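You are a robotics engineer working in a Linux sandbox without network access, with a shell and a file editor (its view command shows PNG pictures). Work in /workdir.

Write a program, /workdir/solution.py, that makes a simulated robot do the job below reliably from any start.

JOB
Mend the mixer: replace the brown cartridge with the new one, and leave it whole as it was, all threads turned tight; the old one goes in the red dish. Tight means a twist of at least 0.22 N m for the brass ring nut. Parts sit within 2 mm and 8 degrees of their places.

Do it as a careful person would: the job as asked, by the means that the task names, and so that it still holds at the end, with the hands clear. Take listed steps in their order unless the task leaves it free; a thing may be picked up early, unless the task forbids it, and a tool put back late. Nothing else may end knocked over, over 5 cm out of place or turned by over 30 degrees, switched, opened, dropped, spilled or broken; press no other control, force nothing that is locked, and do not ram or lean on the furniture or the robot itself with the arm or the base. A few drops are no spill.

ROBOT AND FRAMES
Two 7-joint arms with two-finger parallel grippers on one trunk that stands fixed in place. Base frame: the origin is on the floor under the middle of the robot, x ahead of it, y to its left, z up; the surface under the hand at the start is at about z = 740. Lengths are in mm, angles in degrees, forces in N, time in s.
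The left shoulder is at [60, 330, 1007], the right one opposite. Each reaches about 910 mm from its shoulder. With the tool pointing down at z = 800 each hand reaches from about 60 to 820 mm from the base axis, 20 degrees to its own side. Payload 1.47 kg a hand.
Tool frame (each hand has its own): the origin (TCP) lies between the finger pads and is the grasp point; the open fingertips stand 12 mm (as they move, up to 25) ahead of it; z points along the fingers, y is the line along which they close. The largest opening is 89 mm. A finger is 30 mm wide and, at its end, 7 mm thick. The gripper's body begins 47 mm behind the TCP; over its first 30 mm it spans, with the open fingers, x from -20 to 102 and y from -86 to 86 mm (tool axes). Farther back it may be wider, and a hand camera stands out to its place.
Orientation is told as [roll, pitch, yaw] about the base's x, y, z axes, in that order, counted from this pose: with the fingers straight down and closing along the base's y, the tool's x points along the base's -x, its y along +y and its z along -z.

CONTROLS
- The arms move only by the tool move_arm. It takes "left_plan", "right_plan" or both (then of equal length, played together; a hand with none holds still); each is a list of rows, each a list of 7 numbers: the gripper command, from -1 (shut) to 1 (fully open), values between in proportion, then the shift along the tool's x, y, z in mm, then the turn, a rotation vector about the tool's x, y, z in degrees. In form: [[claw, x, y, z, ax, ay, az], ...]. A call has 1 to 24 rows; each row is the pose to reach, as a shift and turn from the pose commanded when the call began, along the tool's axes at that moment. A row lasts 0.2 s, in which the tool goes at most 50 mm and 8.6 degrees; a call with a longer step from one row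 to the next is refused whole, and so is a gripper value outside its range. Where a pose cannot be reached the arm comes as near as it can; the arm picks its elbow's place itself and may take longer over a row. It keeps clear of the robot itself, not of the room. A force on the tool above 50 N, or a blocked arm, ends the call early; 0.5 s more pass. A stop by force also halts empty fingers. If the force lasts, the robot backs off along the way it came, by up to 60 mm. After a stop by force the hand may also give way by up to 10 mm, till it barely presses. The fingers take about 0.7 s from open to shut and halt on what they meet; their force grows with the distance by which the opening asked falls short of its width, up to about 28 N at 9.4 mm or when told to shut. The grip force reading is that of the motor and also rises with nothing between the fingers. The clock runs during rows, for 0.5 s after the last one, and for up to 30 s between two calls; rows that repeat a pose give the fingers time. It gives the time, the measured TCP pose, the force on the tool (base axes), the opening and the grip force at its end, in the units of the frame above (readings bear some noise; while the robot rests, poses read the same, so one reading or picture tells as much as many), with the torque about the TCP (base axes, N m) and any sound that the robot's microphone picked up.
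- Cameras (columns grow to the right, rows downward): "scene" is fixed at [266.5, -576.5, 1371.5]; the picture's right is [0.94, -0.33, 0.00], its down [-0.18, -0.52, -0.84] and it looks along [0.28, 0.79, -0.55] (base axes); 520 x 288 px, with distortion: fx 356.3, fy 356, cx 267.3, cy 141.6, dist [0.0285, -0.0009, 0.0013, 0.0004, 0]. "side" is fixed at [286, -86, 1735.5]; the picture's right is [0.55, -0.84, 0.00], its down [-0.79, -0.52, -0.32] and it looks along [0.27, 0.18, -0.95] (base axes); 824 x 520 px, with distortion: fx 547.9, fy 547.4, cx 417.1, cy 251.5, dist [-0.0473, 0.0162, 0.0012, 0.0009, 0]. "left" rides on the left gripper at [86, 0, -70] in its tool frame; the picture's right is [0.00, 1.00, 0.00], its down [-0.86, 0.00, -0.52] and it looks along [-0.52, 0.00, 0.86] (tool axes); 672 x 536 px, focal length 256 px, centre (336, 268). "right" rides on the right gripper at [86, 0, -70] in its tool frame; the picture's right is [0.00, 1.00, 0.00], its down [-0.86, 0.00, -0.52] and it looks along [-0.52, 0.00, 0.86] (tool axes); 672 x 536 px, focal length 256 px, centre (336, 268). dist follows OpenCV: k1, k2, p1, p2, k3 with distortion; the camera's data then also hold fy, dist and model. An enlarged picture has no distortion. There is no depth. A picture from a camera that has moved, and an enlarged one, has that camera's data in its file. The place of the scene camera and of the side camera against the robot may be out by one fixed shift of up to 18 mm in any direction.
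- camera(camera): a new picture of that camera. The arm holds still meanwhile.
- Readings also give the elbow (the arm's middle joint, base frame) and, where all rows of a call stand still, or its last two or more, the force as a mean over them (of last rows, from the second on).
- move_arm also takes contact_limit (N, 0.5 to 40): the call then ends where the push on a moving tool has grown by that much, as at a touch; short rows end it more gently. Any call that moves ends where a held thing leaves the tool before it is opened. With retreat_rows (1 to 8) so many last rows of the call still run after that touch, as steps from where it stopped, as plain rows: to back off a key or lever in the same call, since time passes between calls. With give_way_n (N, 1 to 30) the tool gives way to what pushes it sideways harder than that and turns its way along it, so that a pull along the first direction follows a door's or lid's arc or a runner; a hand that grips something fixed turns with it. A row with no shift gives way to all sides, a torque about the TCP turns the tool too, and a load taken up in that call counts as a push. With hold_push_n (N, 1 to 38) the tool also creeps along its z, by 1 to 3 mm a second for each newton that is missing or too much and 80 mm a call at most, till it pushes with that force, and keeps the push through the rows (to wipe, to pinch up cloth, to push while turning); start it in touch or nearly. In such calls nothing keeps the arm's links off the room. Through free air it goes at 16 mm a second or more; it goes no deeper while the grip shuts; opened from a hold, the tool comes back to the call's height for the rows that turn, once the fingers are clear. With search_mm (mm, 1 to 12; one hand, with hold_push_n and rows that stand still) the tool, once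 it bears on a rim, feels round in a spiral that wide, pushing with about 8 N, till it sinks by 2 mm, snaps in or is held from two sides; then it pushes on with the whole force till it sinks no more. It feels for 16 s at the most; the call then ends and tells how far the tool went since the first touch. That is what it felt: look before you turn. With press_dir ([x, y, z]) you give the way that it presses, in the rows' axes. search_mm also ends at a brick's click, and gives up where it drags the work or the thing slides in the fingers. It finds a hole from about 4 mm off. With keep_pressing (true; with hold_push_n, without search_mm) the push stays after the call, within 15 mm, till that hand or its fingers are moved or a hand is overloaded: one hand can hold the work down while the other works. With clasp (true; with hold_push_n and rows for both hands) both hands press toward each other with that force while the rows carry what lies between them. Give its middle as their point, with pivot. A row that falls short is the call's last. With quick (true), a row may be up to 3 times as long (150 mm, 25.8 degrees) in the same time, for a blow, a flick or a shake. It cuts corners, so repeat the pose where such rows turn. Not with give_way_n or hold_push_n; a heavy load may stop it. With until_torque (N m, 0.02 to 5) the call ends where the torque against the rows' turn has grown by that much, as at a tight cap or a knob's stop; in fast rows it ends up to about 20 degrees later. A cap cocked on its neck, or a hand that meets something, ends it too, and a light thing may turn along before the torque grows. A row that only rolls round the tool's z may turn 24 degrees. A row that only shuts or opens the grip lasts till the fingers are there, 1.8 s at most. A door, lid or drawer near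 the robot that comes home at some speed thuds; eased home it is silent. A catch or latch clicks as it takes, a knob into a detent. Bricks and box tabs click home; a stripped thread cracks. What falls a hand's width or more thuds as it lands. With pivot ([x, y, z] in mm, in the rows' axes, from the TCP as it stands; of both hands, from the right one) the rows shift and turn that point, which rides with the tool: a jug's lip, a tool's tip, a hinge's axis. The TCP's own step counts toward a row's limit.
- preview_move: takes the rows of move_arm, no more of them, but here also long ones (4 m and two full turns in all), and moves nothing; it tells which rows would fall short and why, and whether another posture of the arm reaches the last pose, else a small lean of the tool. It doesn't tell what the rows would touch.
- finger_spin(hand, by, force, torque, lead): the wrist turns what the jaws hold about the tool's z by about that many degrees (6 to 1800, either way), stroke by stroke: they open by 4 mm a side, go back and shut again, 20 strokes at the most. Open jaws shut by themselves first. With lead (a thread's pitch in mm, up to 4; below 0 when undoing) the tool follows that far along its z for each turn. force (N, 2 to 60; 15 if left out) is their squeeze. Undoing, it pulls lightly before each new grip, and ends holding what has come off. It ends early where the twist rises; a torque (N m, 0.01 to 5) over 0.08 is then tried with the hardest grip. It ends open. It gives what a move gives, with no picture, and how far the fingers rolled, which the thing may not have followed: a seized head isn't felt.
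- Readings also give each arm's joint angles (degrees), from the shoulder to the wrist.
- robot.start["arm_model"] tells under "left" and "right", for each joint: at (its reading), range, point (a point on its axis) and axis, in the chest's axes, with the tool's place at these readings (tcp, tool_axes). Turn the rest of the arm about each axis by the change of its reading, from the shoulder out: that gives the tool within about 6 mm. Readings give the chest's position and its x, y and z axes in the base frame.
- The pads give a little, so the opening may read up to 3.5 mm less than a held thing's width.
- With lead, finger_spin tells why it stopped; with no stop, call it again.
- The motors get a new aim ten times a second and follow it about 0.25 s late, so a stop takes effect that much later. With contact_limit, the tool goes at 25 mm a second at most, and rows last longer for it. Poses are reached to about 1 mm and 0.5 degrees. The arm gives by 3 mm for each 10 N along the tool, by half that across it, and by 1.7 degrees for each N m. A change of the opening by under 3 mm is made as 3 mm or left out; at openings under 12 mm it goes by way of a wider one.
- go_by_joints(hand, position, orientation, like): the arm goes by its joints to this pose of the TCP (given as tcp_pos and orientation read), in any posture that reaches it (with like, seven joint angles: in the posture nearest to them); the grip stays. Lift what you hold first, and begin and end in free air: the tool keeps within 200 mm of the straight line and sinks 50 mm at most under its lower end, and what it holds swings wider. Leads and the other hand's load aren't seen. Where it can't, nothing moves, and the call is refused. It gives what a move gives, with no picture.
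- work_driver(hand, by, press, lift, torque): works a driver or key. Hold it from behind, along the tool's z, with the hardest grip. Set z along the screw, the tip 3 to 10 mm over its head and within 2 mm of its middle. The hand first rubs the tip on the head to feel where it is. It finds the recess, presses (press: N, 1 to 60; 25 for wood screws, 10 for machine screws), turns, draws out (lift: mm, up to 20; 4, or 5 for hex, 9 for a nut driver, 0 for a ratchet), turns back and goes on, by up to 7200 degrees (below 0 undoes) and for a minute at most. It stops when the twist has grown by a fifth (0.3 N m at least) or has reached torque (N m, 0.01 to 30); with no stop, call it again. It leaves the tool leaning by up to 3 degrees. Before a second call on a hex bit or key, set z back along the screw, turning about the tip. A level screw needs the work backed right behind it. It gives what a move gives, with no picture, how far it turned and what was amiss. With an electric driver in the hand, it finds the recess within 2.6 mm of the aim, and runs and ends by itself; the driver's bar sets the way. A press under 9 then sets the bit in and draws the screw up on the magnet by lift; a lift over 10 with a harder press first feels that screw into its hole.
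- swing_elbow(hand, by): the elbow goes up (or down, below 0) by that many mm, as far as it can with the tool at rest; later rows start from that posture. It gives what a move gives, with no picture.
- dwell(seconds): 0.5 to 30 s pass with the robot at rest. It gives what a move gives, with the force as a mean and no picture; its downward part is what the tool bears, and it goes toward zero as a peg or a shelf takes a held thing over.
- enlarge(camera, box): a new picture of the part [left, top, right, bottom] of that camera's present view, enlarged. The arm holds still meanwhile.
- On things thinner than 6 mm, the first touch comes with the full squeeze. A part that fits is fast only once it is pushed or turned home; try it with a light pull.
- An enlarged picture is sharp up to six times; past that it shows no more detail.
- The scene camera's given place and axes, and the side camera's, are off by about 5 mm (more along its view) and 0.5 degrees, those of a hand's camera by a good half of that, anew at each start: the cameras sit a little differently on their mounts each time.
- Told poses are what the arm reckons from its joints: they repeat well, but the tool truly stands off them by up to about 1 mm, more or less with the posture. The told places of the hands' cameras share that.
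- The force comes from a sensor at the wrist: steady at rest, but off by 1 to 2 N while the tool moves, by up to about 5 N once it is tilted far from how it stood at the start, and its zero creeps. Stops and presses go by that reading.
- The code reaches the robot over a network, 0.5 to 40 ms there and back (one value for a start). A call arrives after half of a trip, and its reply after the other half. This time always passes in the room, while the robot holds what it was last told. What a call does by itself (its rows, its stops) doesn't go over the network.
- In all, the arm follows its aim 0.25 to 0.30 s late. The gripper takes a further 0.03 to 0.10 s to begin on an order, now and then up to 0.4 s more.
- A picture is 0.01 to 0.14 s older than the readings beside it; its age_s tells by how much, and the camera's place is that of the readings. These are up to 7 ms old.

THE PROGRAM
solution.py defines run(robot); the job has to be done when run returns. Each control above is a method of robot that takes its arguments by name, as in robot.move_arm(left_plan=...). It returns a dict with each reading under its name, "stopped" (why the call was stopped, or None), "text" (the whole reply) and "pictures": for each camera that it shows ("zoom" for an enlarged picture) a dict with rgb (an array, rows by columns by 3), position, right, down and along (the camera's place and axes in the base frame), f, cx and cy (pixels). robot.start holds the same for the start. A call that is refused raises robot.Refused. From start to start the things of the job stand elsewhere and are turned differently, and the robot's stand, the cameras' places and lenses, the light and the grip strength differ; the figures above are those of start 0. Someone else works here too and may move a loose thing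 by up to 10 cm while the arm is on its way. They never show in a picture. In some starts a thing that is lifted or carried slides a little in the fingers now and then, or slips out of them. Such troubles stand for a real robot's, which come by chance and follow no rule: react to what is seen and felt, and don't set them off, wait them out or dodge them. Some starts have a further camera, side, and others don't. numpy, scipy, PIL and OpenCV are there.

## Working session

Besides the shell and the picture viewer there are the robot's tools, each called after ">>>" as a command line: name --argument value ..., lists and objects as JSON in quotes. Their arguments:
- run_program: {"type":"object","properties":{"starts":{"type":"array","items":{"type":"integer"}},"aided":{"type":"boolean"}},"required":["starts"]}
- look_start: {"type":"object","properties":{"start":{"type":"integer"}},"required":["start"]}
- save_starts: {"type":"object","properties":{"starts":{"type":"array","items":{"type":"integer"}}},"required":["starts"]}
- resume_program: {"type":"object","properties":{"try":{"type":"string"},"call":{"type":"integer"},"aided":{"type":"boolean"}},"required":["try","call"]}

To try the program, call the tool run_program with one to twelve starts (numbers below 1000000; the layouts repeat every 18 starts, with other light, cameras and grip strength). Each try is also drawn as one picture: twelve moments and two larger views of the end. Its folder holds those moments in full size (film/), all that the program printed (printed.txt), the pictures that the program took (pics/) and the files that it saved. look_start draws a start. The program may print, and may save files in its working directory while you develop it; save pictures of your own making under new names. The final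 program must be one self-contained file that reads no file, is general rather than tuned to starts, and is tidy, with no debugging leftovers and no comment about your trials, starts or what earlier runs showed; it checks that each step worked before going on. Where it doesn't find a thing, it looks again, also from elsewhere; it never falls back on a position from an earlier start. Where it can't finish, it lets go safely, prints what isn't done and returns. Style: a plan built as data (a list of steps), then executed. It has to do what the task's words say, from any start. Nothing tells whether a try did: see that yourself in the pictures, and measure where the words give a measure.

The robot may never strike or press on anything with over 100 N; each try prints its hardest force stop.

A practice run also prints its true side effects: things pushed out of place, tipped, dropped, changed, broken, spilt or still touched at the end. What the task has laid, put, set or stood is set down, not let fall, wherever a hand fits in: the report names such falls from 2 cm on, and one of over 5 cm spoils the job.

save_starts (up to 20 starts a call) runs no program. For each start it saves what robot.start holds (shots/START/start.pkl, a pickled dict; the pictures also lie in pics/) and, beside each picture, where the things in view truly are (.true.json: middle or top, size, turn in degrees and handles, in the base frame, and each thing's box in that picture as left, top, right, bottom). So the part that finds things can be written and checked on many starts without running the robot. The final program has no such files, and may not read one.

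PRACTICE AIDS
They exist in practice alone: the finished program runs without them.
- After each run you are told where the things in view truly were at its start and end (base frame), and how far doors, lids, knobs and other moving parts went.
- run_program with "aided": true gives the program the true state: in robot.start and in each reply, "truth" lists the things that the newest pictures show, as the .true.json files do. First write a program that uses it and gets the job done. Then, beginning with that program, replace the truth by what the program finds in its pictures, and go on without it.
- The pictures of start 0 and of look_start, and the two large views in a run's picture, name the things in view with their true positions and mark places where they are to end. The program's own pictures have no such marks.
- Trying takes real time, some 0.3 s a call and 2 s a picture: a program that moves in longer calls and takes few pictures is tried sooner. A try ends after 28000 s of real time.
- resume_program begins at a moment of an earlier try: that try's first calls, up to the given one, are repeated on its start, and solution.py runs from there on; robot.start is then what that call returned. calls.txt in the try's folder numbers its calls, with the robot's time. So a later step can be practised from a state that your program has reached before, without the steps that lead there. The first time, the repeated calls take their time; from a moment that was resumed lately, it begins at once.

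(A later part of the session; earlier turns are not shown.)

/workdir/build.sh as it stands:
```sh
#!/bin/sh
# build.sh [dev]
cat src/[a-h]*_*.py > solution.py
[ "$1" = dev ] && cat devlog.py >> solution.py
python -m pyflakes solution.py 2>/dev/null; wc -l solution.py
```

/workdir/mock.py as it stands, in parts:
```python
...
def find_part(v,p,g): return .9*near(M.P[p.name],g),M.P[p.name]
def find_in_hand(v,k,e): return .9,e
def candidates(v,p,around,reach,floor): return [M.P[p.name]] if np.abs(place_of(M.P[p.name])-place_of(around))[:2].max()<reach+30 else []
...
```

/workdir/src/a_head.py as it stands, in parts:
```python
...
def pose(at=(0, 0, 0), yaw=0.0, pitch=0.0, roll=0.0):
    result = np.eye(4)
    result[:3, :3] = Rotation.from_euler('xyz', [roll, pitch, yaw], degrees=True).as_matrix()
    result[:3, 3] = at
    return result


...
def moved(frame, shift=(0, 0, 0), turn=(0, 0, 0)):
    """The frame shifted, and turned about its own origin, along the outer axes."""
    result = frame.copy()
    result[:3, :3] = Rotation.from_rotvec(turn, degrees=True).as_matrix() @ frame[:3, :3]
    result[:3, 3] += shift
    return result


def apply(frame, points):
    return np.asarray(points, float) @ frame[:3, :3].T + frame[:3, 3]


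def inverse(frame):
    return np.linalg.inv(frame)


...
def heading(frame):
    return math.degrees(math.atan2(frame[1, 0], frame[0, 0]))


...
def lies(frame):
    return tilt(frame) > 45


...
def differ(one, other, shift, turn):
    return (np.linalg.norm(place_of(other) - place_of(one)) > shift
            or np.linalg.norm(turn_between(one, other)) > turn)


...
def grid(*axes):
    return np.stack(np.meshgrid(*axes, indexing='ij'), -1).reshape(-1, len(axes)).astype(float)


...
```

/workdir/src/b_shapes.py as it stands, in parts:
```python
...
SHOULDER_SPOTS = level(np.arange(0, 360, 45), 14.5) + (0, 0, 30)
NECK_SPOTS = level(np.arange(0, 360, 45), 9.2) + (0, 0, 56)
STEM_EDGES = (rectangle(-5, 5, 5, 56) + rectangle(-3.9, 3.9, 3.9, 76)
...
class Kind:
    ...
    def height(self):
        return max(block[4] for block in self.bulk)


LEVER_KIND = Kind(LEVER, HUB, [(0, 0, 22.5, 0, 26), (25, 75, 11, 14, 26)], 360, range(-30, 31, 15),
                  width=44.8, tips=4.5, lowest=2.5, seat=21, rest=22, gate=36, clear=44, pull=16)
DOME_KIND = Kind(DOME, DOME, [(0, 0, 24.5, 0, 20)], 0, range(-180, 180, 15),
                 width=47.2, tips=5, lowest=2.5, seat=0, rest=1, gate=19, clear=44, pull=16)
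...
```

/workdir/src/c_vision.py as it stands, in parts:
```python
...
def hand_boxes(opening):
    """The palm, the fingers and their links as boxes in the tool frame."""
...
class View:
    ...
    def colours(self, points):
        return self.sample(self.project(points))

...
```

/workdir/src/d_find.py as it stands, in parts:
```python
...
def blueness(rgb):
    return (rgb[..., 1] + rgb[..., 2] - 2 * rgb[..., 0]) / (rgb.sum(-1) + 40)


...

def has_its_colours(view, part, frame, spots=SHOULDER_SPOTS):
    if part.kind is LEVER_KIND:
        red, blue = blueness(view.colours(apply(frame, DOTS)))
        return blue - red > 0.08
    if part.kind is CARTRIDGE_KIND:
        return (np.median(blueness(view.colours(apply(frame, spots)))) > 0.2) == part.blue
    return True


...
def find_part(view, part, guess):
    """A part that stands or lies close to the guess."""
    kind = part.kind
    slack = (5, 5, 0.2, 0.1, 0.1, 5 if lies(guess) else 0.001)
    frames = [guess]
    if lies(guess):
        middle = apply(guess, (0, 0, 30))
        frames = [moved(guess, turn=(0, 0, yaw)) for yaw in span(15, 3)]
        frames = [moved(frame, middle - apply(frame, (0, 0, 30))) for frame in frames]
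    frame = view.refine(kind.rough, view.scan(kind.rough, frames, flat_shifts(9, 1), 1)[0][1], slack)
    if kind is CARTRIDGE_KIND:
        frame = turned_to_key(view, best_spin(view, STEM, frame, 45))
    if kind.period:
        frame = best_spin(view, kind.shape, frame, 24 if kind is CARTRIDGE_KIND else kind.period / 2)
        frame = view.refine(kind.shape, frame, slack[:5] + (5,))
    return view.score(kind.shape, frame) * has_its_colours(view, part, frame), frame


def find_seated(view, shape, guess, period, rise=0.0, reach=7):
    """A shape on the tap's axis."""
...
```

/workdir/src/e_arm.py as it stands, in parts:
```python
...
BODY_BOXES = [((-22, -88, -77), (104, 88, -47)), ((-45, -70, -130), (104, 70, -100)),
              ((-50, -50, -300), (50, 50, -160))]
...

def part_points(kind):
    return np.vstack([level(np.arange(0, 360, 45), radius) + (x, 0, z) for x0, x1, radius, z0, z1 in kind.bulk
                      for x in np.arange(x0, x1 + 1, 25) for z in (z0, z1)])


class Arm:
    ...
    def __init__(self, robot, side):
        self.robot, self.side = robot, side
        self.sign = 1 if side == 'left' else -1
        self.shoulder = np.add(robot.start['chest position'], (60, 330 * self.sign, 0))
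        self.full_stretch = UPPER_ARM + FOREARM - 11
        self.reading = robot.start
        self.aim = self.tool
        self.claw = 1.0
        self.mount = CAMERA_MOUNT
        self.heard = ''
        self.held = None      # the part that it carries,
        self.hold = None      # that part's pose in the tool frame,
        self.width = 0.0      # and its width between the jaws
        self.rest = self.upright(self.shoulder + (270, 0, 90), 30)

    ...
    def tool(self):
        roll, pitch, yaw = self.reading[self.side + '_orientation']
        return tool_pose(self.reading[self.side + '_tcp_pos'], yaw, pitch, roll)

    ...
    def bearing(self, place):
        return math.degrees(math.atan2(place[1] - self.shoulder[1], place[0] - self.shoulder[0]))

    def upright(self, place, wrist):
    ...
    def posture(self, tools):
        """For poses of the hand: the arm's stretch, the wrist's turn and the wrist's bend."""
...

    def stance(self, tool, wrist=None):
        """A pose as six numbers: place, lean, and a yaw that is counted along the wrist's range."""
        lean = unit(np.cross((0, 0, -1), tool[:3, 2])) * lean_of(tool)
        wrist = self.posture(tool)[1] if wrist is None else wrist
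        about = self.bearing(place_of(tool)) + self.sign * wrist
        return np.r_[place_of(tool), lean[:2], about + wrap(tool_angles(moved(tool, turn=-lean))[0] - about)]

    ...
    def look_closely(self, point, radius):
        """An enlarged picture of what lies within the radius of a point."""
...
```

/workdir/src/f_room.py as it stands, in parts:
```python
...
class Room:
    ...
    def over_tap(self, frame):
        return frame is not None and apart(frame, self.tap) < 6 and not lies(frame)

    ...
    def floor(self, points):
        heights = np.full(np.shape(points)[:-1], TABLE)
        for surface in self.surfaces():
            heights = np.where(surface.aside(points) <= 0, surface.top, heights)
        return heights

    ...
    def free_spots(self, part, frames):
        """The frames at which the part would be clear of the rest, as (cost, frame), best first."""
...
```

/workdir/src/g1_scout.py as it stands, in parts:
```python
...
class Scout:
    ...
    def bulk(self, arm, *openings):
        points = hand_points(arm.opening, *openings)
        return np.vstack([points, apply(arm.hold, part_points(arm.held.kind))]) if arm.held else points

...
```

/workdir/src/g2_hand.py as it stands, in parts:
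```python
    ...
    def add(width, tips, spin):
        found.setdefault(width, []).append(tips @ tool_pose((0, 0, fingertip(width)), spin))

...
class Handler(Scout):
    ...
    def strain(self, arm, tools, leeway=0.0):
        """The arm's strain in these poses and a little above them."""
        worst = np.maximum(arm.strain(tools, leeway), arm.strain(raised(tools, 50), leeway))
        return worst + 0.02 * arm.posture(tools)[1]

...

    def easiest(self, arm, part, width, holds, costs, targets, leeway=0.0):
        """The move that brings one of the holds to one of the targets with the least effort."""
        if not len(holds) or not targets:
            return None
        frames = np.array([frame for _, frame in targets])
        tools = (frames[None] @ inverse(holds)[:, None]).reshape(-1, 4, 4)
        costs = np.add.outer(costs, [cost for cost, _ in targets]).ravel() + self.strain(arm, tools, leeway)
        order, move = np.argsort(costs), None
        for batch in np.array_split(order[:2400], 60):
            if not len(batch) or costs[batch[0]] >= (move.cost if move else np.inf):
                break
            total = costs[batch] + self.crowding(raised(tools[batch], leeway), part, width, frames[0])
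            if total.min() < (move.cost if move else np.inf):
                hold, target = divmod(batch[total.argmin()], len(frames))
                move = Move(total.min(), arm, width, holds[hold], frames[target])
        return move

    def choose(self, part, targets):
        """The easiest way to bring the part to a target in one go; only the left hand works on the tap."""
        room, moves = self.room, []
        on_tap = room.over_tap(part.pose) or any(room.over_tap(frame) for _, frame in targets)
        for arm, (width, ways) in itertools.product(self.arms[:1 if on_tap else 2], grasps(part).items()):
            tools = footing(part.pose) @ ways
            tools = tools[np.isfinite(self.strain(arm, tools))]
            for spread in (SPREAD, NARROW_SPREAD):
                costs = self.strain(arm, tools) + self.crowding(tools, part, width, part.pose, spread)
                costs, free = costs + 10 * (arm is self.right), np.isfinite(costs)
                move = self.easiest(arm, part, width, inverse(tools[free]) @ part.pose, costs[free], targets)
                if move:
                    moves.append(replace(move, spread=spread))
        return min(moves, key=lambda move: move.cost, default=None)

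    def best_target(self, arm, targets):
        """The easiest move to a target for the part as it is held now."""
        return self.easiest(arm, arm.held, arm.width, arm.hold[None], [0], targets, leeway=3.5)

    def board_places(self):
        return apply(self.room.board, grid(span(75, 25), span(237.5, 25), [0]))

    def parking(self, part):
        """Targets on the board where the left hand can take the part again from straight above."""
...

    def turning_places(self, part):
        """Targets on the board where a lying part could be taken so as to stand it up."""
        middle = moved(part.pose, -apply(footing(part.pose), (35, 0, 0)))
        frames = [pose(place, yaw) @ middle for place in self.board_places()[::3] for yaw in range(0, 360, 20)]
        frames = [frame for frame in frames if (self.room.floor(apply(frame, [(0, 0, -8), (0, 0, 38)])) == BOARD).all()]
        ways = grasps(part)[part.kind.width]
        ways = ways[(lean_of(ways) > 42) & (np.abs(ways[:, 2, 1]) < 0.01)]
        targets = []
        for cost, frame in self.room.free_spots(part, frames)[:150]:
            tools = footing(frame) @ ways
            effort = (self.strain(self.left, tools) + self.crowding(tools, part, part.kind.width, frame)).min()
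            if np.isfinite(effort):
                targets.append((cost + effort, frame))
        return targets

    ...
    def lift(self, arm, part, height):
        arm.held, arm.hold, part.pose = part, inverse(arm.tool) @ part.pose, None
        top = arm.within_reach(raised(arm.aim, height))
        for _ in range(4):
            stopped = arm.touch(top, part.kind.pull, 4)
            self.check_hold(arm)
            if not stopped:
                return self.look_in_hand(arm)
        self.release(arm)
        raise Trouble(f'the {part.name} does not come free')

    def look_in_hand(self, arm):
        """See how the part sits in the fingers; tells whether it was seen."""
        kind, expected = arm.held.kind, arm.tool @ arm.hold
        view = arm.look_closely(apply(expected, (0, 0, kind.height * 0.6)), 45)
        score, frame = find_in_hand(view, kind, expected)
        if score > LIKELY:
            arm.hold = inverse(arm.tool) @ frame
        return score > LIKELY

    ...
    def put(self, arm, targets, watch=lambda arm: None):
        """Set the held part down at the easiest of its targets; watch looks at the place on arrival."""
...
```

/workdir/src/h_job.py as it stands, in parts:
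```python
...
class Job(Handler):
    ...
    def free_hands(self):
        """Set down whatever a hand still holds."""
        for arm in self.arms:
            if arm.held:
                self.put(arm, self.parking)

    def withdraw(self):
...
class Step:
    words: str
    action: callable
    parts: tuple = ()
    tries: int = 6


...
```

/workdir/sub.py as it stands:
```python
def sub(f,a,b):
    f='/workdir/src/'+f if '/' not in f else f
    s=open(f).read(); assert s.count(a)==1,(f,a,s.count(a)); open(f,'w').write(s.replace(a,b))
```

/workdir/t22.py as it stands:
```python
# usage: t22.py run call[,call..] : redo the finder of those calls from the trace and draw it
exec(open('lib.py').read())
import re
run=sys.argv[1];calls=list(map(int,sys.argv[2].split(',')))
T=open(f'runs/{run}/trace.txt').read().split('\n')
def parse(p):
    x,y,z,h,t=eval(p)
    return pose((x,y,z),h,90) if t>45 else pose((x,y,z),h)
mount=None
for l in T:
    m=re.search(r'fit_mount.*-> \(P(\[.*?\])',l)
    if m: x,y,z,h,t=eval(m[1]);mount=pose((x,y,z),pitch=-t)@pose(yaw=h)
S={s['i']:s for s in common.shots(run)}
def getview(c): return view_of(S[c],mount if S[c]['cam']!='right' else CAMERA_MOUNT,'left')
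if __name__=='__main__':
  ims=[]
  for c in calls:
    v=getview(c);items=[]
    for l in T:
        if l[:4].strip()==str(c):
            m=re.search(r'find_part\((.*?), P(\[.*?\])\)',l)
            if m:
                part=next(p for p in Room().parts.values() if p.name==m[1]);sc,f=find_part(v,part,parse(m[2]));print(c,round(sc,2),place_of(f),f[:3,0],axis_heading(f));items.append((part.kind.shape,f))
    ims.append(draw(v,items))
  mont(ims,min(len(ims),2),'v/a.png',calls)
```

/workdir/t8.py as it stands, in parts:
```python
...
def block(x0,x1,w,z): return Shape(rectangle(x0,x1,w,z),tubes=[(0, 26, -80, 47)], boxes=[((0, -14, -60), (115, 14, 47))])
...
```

View /workdir/v/a.png

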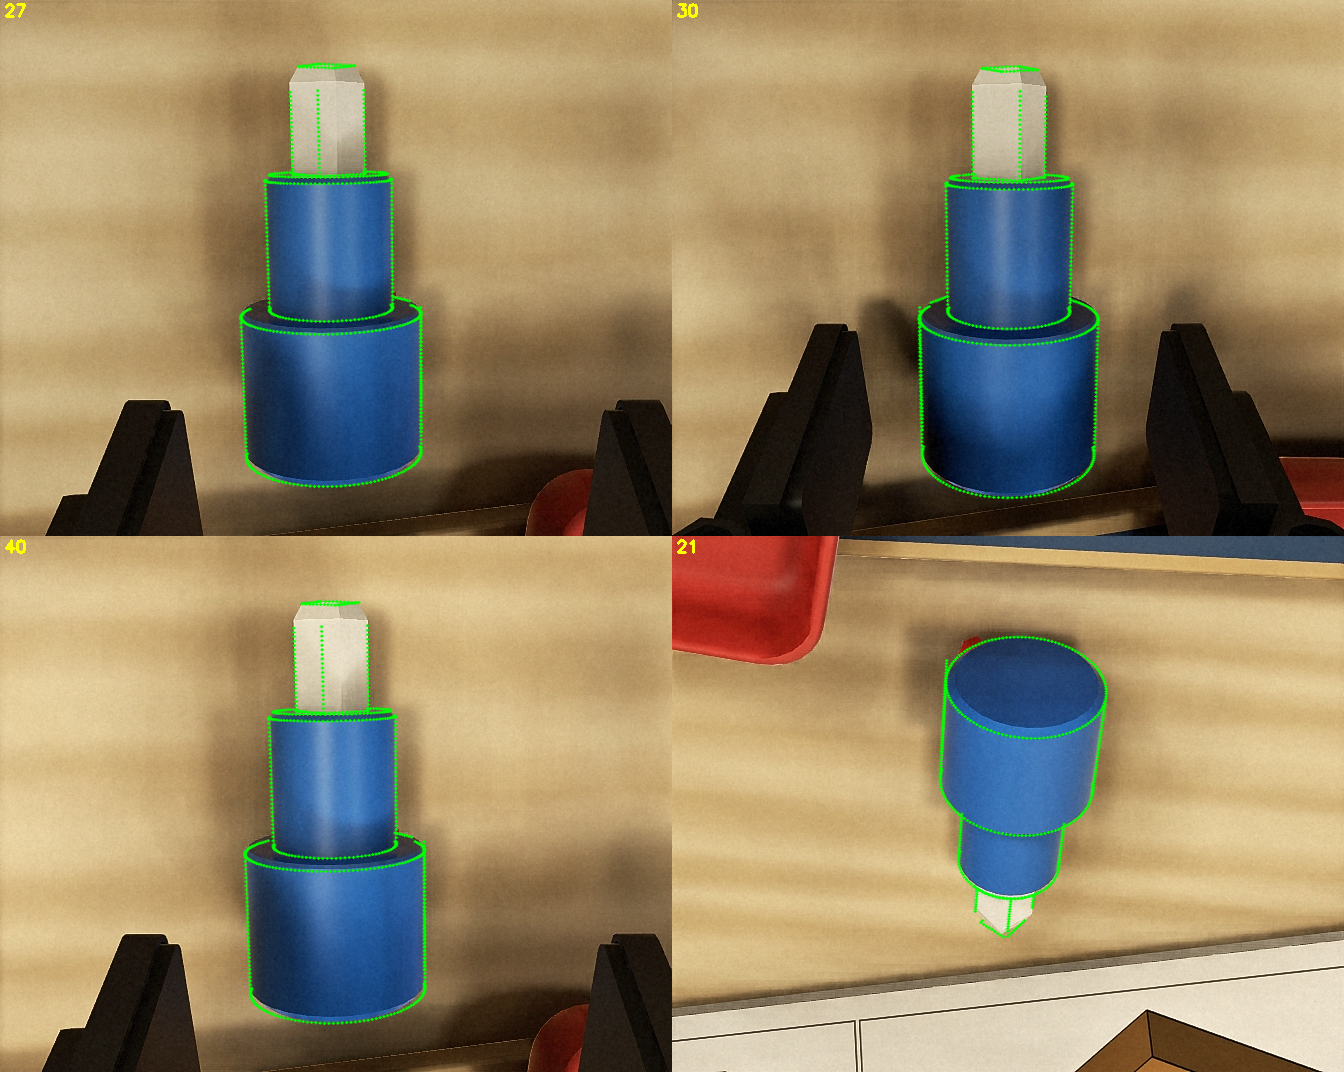

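```bash
cd /workdir && python - <<'E'
from sub import sub
sub('b_shapes.py', "NECK_SPOTS = ", "BODY_SPOTS = np.vstack([SHOULDER_SPOTS, SHOULDER_SPOTS * (0.75, 0.75, 0.5)])\nNECK_SPOTS = ")
sub('d_find.py', "frame, spots=SHOULDER_SPOTS):", "frame, spots=BODY_SPOTS):")
sub('d_find.py', "(np.median(blueness(view.colours(apply(frame, spots)))) > 0.2)", "(np.percentile(blueness(view.colours(apply(frame, spots))), 70) > 0.2)")
sub('b_shapes.py', '''        return max(block[4] for block in self.bulk)
''', '''        return max(block[4] for block in self.bulk)

    def as_round(self):
        """The kind with no regard to its turn, which cannot be told while it lies."""
        return replace(self, shape=self.rough, period=0)
''')
sub('d_find.py', '''    kind = part.kind
    slack = (5, 5, 0.2, 0.1, 0.1, 5 if lies(guess) else 0.001)
''', '''    kind = part.kind.as_round() if lies(guess) else part.kind
    slack = (5, 5, 0.2, 0.1, 0.1, 5 if lies(guess) else 0.001)
''')
sub('e_arm.py', '''        self.width = 0.0      # and its width between the jaws
''', '''        self.model = None     # what it is recognised by,
        self.width = 0.0      # and its width between the jaws
''')
sub('g2_hand.py', '''        arm.held, arm.hold, part.pose = part, inverse(arm.tool) @ part.pose, None
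''', '''        arm.model = part.kind.as_round() if lies(part.pose) else part.kind
        arm.held, arm.hold, part.pose = part, inverse(arm.tool) @ part.pose, None
''')
sub('g2_hand.py', '''        kind, expected = arm.held.kind, arm.tool @ arm.hold
        view = arm.look_closely(apply(expected, (0, 0, kind.height * 0.6)), 45)
        score, frame = find_in_hand(view, kind, expected)
''', '''        expected = arm.tool @ arm.hold
        view = arm.look_closely(apply(expected, (0, 0, arm.model.height * 0.6)), 45)
        score, frame = find_in_hand(view, arm.model, expected)
''')
# short carries
sub('e_arm.py', '''        return math.degrees(math.atan2(place[1] - self.shoulder[1], place[0] - self.shoulder[0]))
''', '''        return np.degrees(np.arctan2(place[1] - self.shoulder[1], place[0] - self.shoulder[0]))
''')
sub('e_arm.py', '''    def stance(self, tool, wrist=None):
''', '''    def winding(self, tools):
        """About the yaw of the poses, counted along the wrist's range."""
        return self.bearing(tools[..., :3, 3].T) + self.sign * self.posture(tools)[1]

    def stance(self, tool, wrist=None):
''')
sub('g2_hand.py', '''    def easiest(self, arm, part, width, holds, costs, targets, leeway=0.0):
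        """The move that brings one of the holds to one of the targets with the least effort."""
        if not len(holds) or not targets:
            return None
        frames = np.array([frame for _, frame in targets])
        tools = (frames[None] @ inverse(holds)[:, None]).reshape(-1, 4, 4)
        costs = np.add.outer(costs, [cost for cost, _ in targets]).ravel() + self.strain(arm, tools, leeway)
''', '''    def easiest(self, arm, part, width, starts, holds, costs, targets, leeway=0.0):
        """The move that brings the part from one of the hand's starts to a target with the least effort."""
        if not len(holds) or not targets:
            return None
        frames = np.array([frame for _, frame in targets])
        tools = (frames[None] @ inverse(holds)[:, None]).reshape(-1, 4, 4)
        costs = np.add.outer(costs, [cost for cost, _ in targets]).ravel() + self.strain(arm, tools, leeway)
        costs += 0.1 * np.abs(arm.winding(tools) - np.repeat(arm.winding(starts), len(frames)))
''')
sub('g2_hand.py', '''        on_tap = room.over_tap(part.pose) or any(room.over_tap(frame) for _, frame in targets)
''', '''        on_tap = room.over_tap(part.pose) or any(room.over_tap(frame) for _, frame in targets)
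        if on_tap and lies(part.pose):
            return None
''')
sub('g2_hand.py', '''                costs, free = costs + 10 * (arm is self.right), np.isfinite(costs)
                move = self.easiest(arm, part, width, inverse(tools[free]) @ part.pose, costs[free], targets)
''', '''                starts, costs = tools[np.isfinite(costs)], costs[np.isfinite(costs)] + 10 * (arm is self.right)
                move = self.easiest(arm, part, width, starts, inverse(starts) @ part.pose, costs, targets)
''')
sub('g2_hand.py', "arm.width, arm.hold[None], [0]", "arm.width, arm.tool[None], arm.hold[None], [0]")
sub('g2_hand.py', '''    def turning_places(self, part):
''', '''    def as_held(self, arm):
        """Targets on the board for the held part, turned just as it is."""
        frame = arm.tool @ arm.hold
        frame = moved(frame, (*-frame[:2, 3], -apply(arm.tool, self.bulk(arm))[:, 2].min()))
        spots = self.room.free_spots(arm.held, [moved(frame, place) for place in self.board_places()])
        return [(cost + 200, spot) for cost, spot in spots]

    def turning_places(self, part):
''')
sub('h_job.py', "self.put(arm, self.parking)\n", "self.put(arm, lambda part: self.parking(part) + self.as_held(arm))\n")
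E
sed -i 's/^def find_in_hand(v,k,e)/def find_in_hand(v,k,e)/' mock.py; ./build.sh dev; python t22.py 015_start22 27,30,40,21; export OMP_NUM_THREADS=1 OPENBLAS_NUM_THREADS=1; (python mock.py 0 1 2 3 4 5 6 7 8 > /tmp/f1.txt & python mock.py 9 10 11 12 13 14 15 16 17 > /tmp/f2.txt; wait); grep -v "^The mixer" /tmp/f1.txt /tmp/f2.txt; python mock.py 6; grep "pick(\|put(\|travel" /tmp/trace.txt | cut -c1-150 | tail -n 70 | grep -A2 "pick("
```

```text
1736 solution.py
27 0.6 [784.17   2.76 757.14] [-0.  0. -1.] -1.2477642208602886
30 0.65 [783.85   2.6  756.82] [-0.  0. -1.] -1.2636367051492436
40 0.57 [783.92   2.66 757.14] [-0.  0. -1.] -1.0771545259707058
21 0.72 [784.32   1.26 757.43] [-0.  0. -1.] -1.2978541539306736
/tmp/f1.txt:0 t 403 cpu 6 picks 6 []
/tmp/f1.txt:1 t 505 cpu 9 picks 8 []
/tmp/f1.txt:2 t 405 cpu 6 picks 6 []
/tmp/f1.txt:3 t 458 cpu 9 picks 7 []
/tmp/f1.txt:4 t 488 cpu 20 picks 8 []
/tmp/f1.txt:5 t 406 cpu 5 picks 6 []
/tmp/f1.txt:6 t 444 cpu 6 picks 7 []
/tmp/f1.txt:7 t 406 cpu 5 picks 6 []
/tmp/f1.txt:8 t 459 cpu 18 picks 8 []
/tmp/f2.txt:9 t 442 cpu 8 picks 7 []
/tmp/f2.txt:10 t 412 cpu 6 picks 6 []
/tmp/f2.txt:11 t 450 cpu 5 picks 7 []
/tmp/f2.txt:12 t 499 cpu 7 picks 8 []
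/tmp/f2.txt:13 t 441 cpu 9 picks 7 []
/tmp/f2.txt:14 t 456 cpu 9 picks 7 []
/tmp/f2.txt:15 t 404 cpu 7 picks 6 []
/tmp/f2.txt:16 t 408 cpu 7 picks 6 []
/tmp/f2.txt:stand the new cartridge ready: the new cartridge cannot be brought into a good position
/tmp/f2.txt:stand the new cartridge ready: the new cartridge cannot be brought into a good position
/tmp/f2.txt:stand the new cartridge ready: the new cartridge cannot be brought into a good position
/tmp/f2.txt:stand the new cartridge ready: the new cartridge cannot be brought into a good position
/tmp/f2.txt:stand the new cartridge ready: the new cartridge cannot be brought into a good position
/tmp/f2.txt:stand the new cartridge ready: the new cartridge cannot be brought into a good position
/tmp/f2.txt:Not done: stand the new cartridge ready; pull off the lever; pull off the dome; unscrew the ring nut; put the old cartridge in the dish; set the new cartridge in; screw the ring nut tight; snap the dome on; snap the lever on; see that the old cartridge is in the dish.
/tmp/f2.txt:17 t 532 cpu 253 picks 36 []
The mixer is mended and the old cartridge is in the dish.
6 t 444 cpu 6 picks 7 []
  21   28.3   pick(new cartridge, Move(50 left hold T[-6.1, -3.5, 65.4, -150.0, 16.0, 0.0] -> P[730.0, 290.0, 749.0, -80.0, 0.0]))
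  22   33.6     travel(left, T[717.1, -35.2, 863.4, 124.0, 16.0, -0.0], 46.00) -> None at T[717.1, -35.2, 863.4, 124.0, 16.0, -0.0] w 46.0 F [0, 0, 0]
  28   39.3   put(left)
--
  35   50.4   pick(lever, Move(11 left hold T[0.0, 0.0, 28.2, -150.0, 0.0, 0.0] -> P[630.0, 315.0, 749.0, 180.0, 0.0]))
  37   57.0       travel(left, T[677.0, 140.0, 940.0, 7.9, 0.0, 0.0], 89.00) -> None at T[677.0, 140.0, 940.0, 7.9, 0.0, -0.0] w 89.0 F [0, 0, 0] tw 0
  40   59.1     travel(left, T[677.0, 140.0, 938.7, 30.0, 0.0, 0.0], 66.80) -> None at T[677.0, 140.0, 938.7, 30.0, 0.0, -0.0] w 66.8 F [0, 0, 0] tw 0
--
  51   73.7   pick(dome, Move(23 left hold T[-0.0, -0.0, 28.4, 60.0, 0.0, 0.0] -> P[705.0, 390.0, 749.0, 180.0, 0.0]))
  52   76.8       travel(left, T[677.0, 140.0, 940.0, 7.9, 0.0, 0.0], 89.00) -> None at T[677.0, 140.0, 940.0, 7.9, 0.0, -0.0] w 89.0 F [0, 0, 0] tw 0
  56   85.0     travel(left, T[677.0, 140.0, 938.4, -120.0, 0.0, 0.0], 69.20) -> None at T[677.0, 140.0, 938.4, -120.0, -0.0, -0.0] w 69.2 F [0, 0, 0]
--
  67  101.8   pick(ring nut, Move(27 left hold T[0.0, 0.0, 35.0, -120.0, 0.0, 0.0] -> P[580.0, 390.0, 749.0, 180.0, 0.0]))
  69  110.6       travel(left, T[677.0, 140.0, 940.0, 7.9, 0.0, 0.0], 89.00) -> None at T[677.0, 140.0, 940.0, 7.9, 0.0, -0.0] w 89.0 F [0, 0, 0] tw 0
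  72  113.5     travel(left, T[677.0, 140.0, 939.5, 60.0, 0.0, 0.0], 60.60) -> None at T[677.0, 140.0, 939.5, 60.0, 0.0, 0.0] w 60.6 F [0, 0, 0] tw 0.
--
 118  184.0   pick(old cartridge, Move(8 left hold T[0.0, 0.0, 66.4, -165.0, 0.0, 0.0] -> P[625.0, -72.0, 753.0, 180.0, 0.0]))
 121  194.9       travel(left, T[677.0, 140.0, 940.0, 7.9, 0.0, 0.0], 89.00) -> None at T[677.0, 140.0, 940.0, 7.9, 0.0, -0.0] w 89.0 F [0, 0, 0] tw 0
 124  196.6     travel(left, T[677.0, 140.0, 940.4, 15.0, 0.0, 0.0], 46.00) -> None at T[677.0, 140.0, 940.4, 15.0, 0.0, -0.0] w 46.0 F [0, 0, 0] tw 0
--
 142  218.4   pick(new cartridge, Move(17 left hold T[-0.0, 0.0, 66.4, -150.0, -0.0, 0.0] -> P[677.0, 140.0, 819.0, 180.0, 0.0]))
 143  223.7     travel(left, T[730.0, 290.0, 864.4, 130.0, 0.0, 0.0], 46.00) -> None at T[730.0, 290.0, 864.4, 130.0, -0.0, -0.0] w 46.0 F [0, 0, 0] t
 150  234.5     travel(left, T[677.0, 140.0, 938.4, 30.0, -0.0, 0.0]) -> None at T[677.0, 140.0, 938.4, 30.0, -0.0, 0.0] w 24.0 F [0, 0, 0] tw 0.00 
--
 163  245.0   pick(ring nut, Move(20 left hold T[-0.0, -0.0, 31.5, -150.0, 0.0, -0.0] -> P[677.0, 140.0, 853.5, 180.0, 0.0]))
 165  251.4     travel(left, T[580.0, 390.0, 810.5, 150.0, 0.0, 0.0], 60.60) -> None at T[580.0, 390.0, 810.5, 150.0, -0.0, -0.0] w 60.6 F [0, 0, 0] t
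 173  262.9     travel(left, T[677.0, 140.0, 940.5, 30.0, 0.0, -0.0]) -> None at T[677.0, 140.0, 940.5, 30.0, 0.0, -0.0] w 38.6 F [0, 0, 0] tw 0.00 
--
 233  377.3   pick(dome, Move(2 left hold T[0.0, 0.0, 28.4, -135.0, 0.0, 0.0] -> P[677.0, 140.0, 858.0, 180.0, 0.0]))
 234  380.8     travel(left, T[705.0, 390.0, 806.4, 45.0, 0.0, 0.0], 69.20) -> None at T[705.0, 390.0, 806.4, 45.0, 0.0, 0.0] w 69.2 F [0, 0, 0] tw 0.
 241  389.8     travel(left, T[677.0, 140.0, 937.4, 45.0, 0.0, 0.0]) -> None at T[677.0, 140.0, 937.4, 45.0, 0.0, 0.0] w 47.2 F [0, 0, 0] tw 0.00 
--
 262  408.5   pick(lever, Move(2 left hold T[0.0, -0.0, 28.2, -150.0, 0.0, 0.0] -> P[677.0, 140.0, 879.0, -180.0, 0.0]))
 264  412.3     travel(left, T[630.0, 315.0, 812.7, 30.0, 0.0, 0.0], 66.80) -> None at T[630.0, 315.0, 812.7, 30.0, 0.0, 0.0] w 66.8 F [0, 0, 0] tw 0.
 271  421.3     travel(left, T[677.0, 140.0, 937.2, 30.0, 0.0, 0.0]) -> None at T[677.0, 140.0, 937.2, 30.0, 0.0, 0.0] w 44.8 F [0, 0, 0] tw 0.00 snap
```

```bash
cd /workdir && python - <<'E'
from sub import sub
sub('d_find.py', '''    kind = part.kind.as_round() if lies(guess) else part.kind
''', '''    kind = part.kind
''')
sub('d_find.py', '''    return view.score(kind.shape, frame) * has_its_colours(view, part, frame), frame


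def find_seated''', '''    score = view.score(kind.shape, frame) * has_its_colours(view, part, frame)
    return score, frame @ pose(yaw=-heading(inverse(guess) @ frame)) if lies(guess) else frame


def find_seated''')
sub('d_find.py', '"""A part that stands or lies close to the guess."""', '"""A part close to the guess; one that lies keeps the guessed turn about its own axis."""')
E
python t22.py 015_start22 27,30,40,21; export OMP_NUM_THREADS=1 OPENBLAS_NUM_THREADS=1; sed -i 's/tries: int = 6/tries: int = 1/' src/h_job.py; python mock.py 17; sed -i 's/tries: int = 1/tries: int = 6/' src/h_job.py; grep "choose\|turning" /tmp/trace.txt | cut -c1-200 | head -n 24
```

```text
27 0.69 [784.17   2.71 757.  ] [-0. -0. -1.] -1.0812792692623812
30 0.73 [783.86   2.61 756.67] [-0.  0. -1.] -1.3504785149412255
40 0.67 [783.89   2.63 756.99] [-0. -0. -1.] -1.052956942246772
21 0.76 [784.19   1.29 757.31] [-0. -0. -1.] -1.3354049572293953
stand the new cartridge ready: the new cartridge cannot be brought into a good position
Not done: stand the new cartridge ready; pull off the lever; pull off the dome; unscrew the ring nut; put the old cartridge in the dish; set the new cartridge in; screw the ring nut tight; snap the dome on; snap the lever on; see that the old cartridge is in the dish.
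17 t 133 cpu 37 picks 6 []
  21   28.5   choose(new cartridge, list1) -> None
  21   28.5   choose(new cartridge, list288) -> None
  21   28.5   turning_places(new cartridge) -> list41
  21   28.5   choose(new cartridge, list41) -> Move(113 left hold P[1.7, 23.6, 8.3, -94.0, 72.0] -> P[613.0, 284.4, 766.5, 61.0, 90.0])
  37   54.0   choose(new cartridge, list1) -> None
  37   54.0   choose(new cartridge, list288) -> None cpu 5.0
  37   54.0   turning_places(new cartridge) -> list41
  37   54.0   choose(new cartridge, list41) -> Move(56 left hold P[2.0, 11.2, 48.0, -100.0, 90.0] -> P[613.0, 284.4, 766.5, 61.0, 90.0])
  52   74.0   choose(new cartridge, list1) -> None
  52   74.0   choose(new cartridge, list288) -> None cpu 4.8
  52   74.0   turning_places(new cartridge) -> list41
  52   74.0   choose(new cartridge, list41) -> Move(56 left hold P[2.0, 11.2, 48.0, -100.0, 90.0] -> P[613.0, 284.4, 766.5, 61.0, 90.0])
  66   87.3   choose(new cartridge, list1) -> None
  66   87.3   choose(new cartridge, list288) -> None cpu 5.0
  66   87.3   turning_places(new cartridge) -> list41
  66   87.3   choose(new cartridge, list41) -> Move(56 left hold P[2.0, 11.2, 48.0, -100.0, 90.0] -> P[613.0, 284.4, 766.5, 61.0, 90.0])
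  80  100.6   choose(new cartridge, list1) -> None
  80  100.6   choose(new cartridge, list288) -> None cpu 5.1
  80  100.6   turning_places(new cartridge) -> list41
  80  100.6   choose(new cartridge, list41) -> Move(56 left hold P[2.0, 11.2, 48.0, -100.0, 90.0] -> P[613.0, 284.4, 766.5, 61.0, 90.0])
  94  113.9   choose(new cartridge, list1) -> None
  94  113.9   choose(new cartridge, list288) -> None cpu 4.5
  94  113.9   turning_places(new cartridge) -> list41
  94  113.9   choose(new cartridge, list41) -> Move(56 left hold P[2.0, 11.2, 48.0, -100.0, 90.0] -> P[613.0, 284.4, 766.5, 61.0, 90.0])
```

```bash
cd /workdir && python - <<'E'
from sub import sub
sub('g2_hand.py', '''        order, move = np.argsort(costs), None
''', '''        lowest = (tools[:, 2, :3] @ hand_corners(width).T).min(1) + tools[:, 2, 3] + leeway
        costs[lowest < np.tile(self.room.floor(frames[:, :3, 3]), len(holds))] = np.inf
        order, move = np.argsort(costs), None
''')
sub('e_arm.py', '''def part_points(kind):
''', '''def hand_corners(opening):
    return np.vstack([grid(*zip(*box)) for box in hand_boxes(opening)[1:] + BODY_BOXES])


def part_points(kind):
''')
sub('g2_hand.py', '''            if np.isfinite(effort):
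''', '''            if np.isfinite(effort) and differ(frame, part.pose, 20, 15):
''')
E
./build.sh dev; export OMP_NUM_THREADS=1 OPENBLAS_NUM_THREADS=1; (python mock.py 17 4 8 > /tmp/f1.txt; python fuzz.py 5,7,16,17,19,0,1,2,6,13,15,25,27,28 >> /tmp/f1.txt) & python fuzz.py 33,58,67,32,38,39,51,52,55,57,59,62,63,64,65,68,71,72,77,79 > /tmp/f2.txt; wait; grep -hv "^The mixer" /tmp/f1.txt /tmp/f2.txt | cut -c1-200
```

```text
1743 solution.py
17 t 492 cpu 10 picks 8 []
4 t 491 cpu 11 picks 8 []
8 t 459 cpu 10 picks 8 []
5 st 12 lying [  85. -161.] 19 t 522 cpu 12 picks 9 [] OK 
7 st 17 lying [ 86. -49.] -19 t 494 cpu 13 picks 8 [] OK 
16 st 9 lying [ 137. -214.] -71 t 474 cpu 14 picks 8 [] OK 
17 st 13 lying [103. -97.] 77 t 454 cpu 16 picks 8 [] OK 
19 st 10 lying [ 113. -180.] 112 t 451 cpu 7 picks 7 [] OK 
0 st 15 lying [-35. -96.] -67 t 464 cpu 7 picks 8 [] OK 
1 st 8 lying [ 105. -153.] 33 t 466 cpu 8 picks 8 [] OK 
2 st 15 lying [-23. -96.] -123 t 466 cpu 7 picks 8 [] OK 
6 st 8 lying [  89. -169.] 34 t 470 cpu 9 picks 8 [] OK 
13 st 16 lying [  45. -186.] 28 t 441 cpu 6 picks 7 [] OK 
15 st 16 lying [  84. -109.] 83 t 463 cpu 13 picks 8 [] OK 
25 st 9 lying [ 112. -151.] 1 t 478 cpu 11 picks 8 [] OK 
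27 st 0 lying [  13. -103.] -20 t 439 cpu 6 picks 7 [] OK 
28 st 11 lying [ 122. -248.] 18 t 496 cpu 9 picks 8 [] OK 
33 st 15 lying [  -4. -110.] 6 t 478 cpu 11 picks 9 [] OK 
58 st 9 lying [ 104. -178.] -56 t 486 cpu 8 picks 8 [] OK 
67 st 14 lying [ 171. -130.] -145 t 456 cpu 5 picks 7 [] OK 
32 st 15 lying [ -77. -141.] -113 t 466 cpu 8 picks 8 [] OK 
38 st 4 lying [107. -61.] 26 t 493 cpu 8 picks 9 [] OK 
39 st 17 lying [115. -57.] -9 t 477 cpu 12 picks 8 [] OK 
51 st 6 lying [  30. -143.] -77 t 457 cpu 6 picks 7 [] OK 
52 st 17 lying [  38. -116.] -16 t 489 cpu 11 picks 8 [] OK 
55 st 17 lying [ 119. -116.] -19 t 494 cpu 11 picks 8 [] OK 
57 st 1 lying [ -17. -139.] 142 t 481 cpu 7 picks 8 ['reach left [634.92  34.53 955.79] 458 29'] OK 
59 st 14 lying [ 142. -200.] 67 t 470 cpu 11 picks 8 [] OK 
62 st 8 lying [ 115. -293.] 17 t 467 cpu 10 picks 8 [] OK 
63 st 8 lying [  87. -179.] 34 t 471 cpu 10 picks 8 [] OK 
64 st 9 lying [  50. -155.] -51 t 469 cpu 5 picks 7 [] OK 
65 st 3 lying [  22. -104.] -21 t 481 cpu 7 picks 8 [] OK 
68 st 8 lying [ 116. -306.] -6 t 452 cpu 12 picks 8 [] OK 
71 st 17 lying [  13. -103.] -37 t 465 cpu 6 picks 7 [] OK 
72 st 17 lying [132. -87.] -6 t 477 cpu 13 picks 8 [] OK 
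77 st 1 lying [  32. -168.] 115 t 498 cpu 18 picks 9 [] OK 
79 st 1 lying [  48. -176.] -17 t 514 cpu 7 picks 8 [] OK 
```

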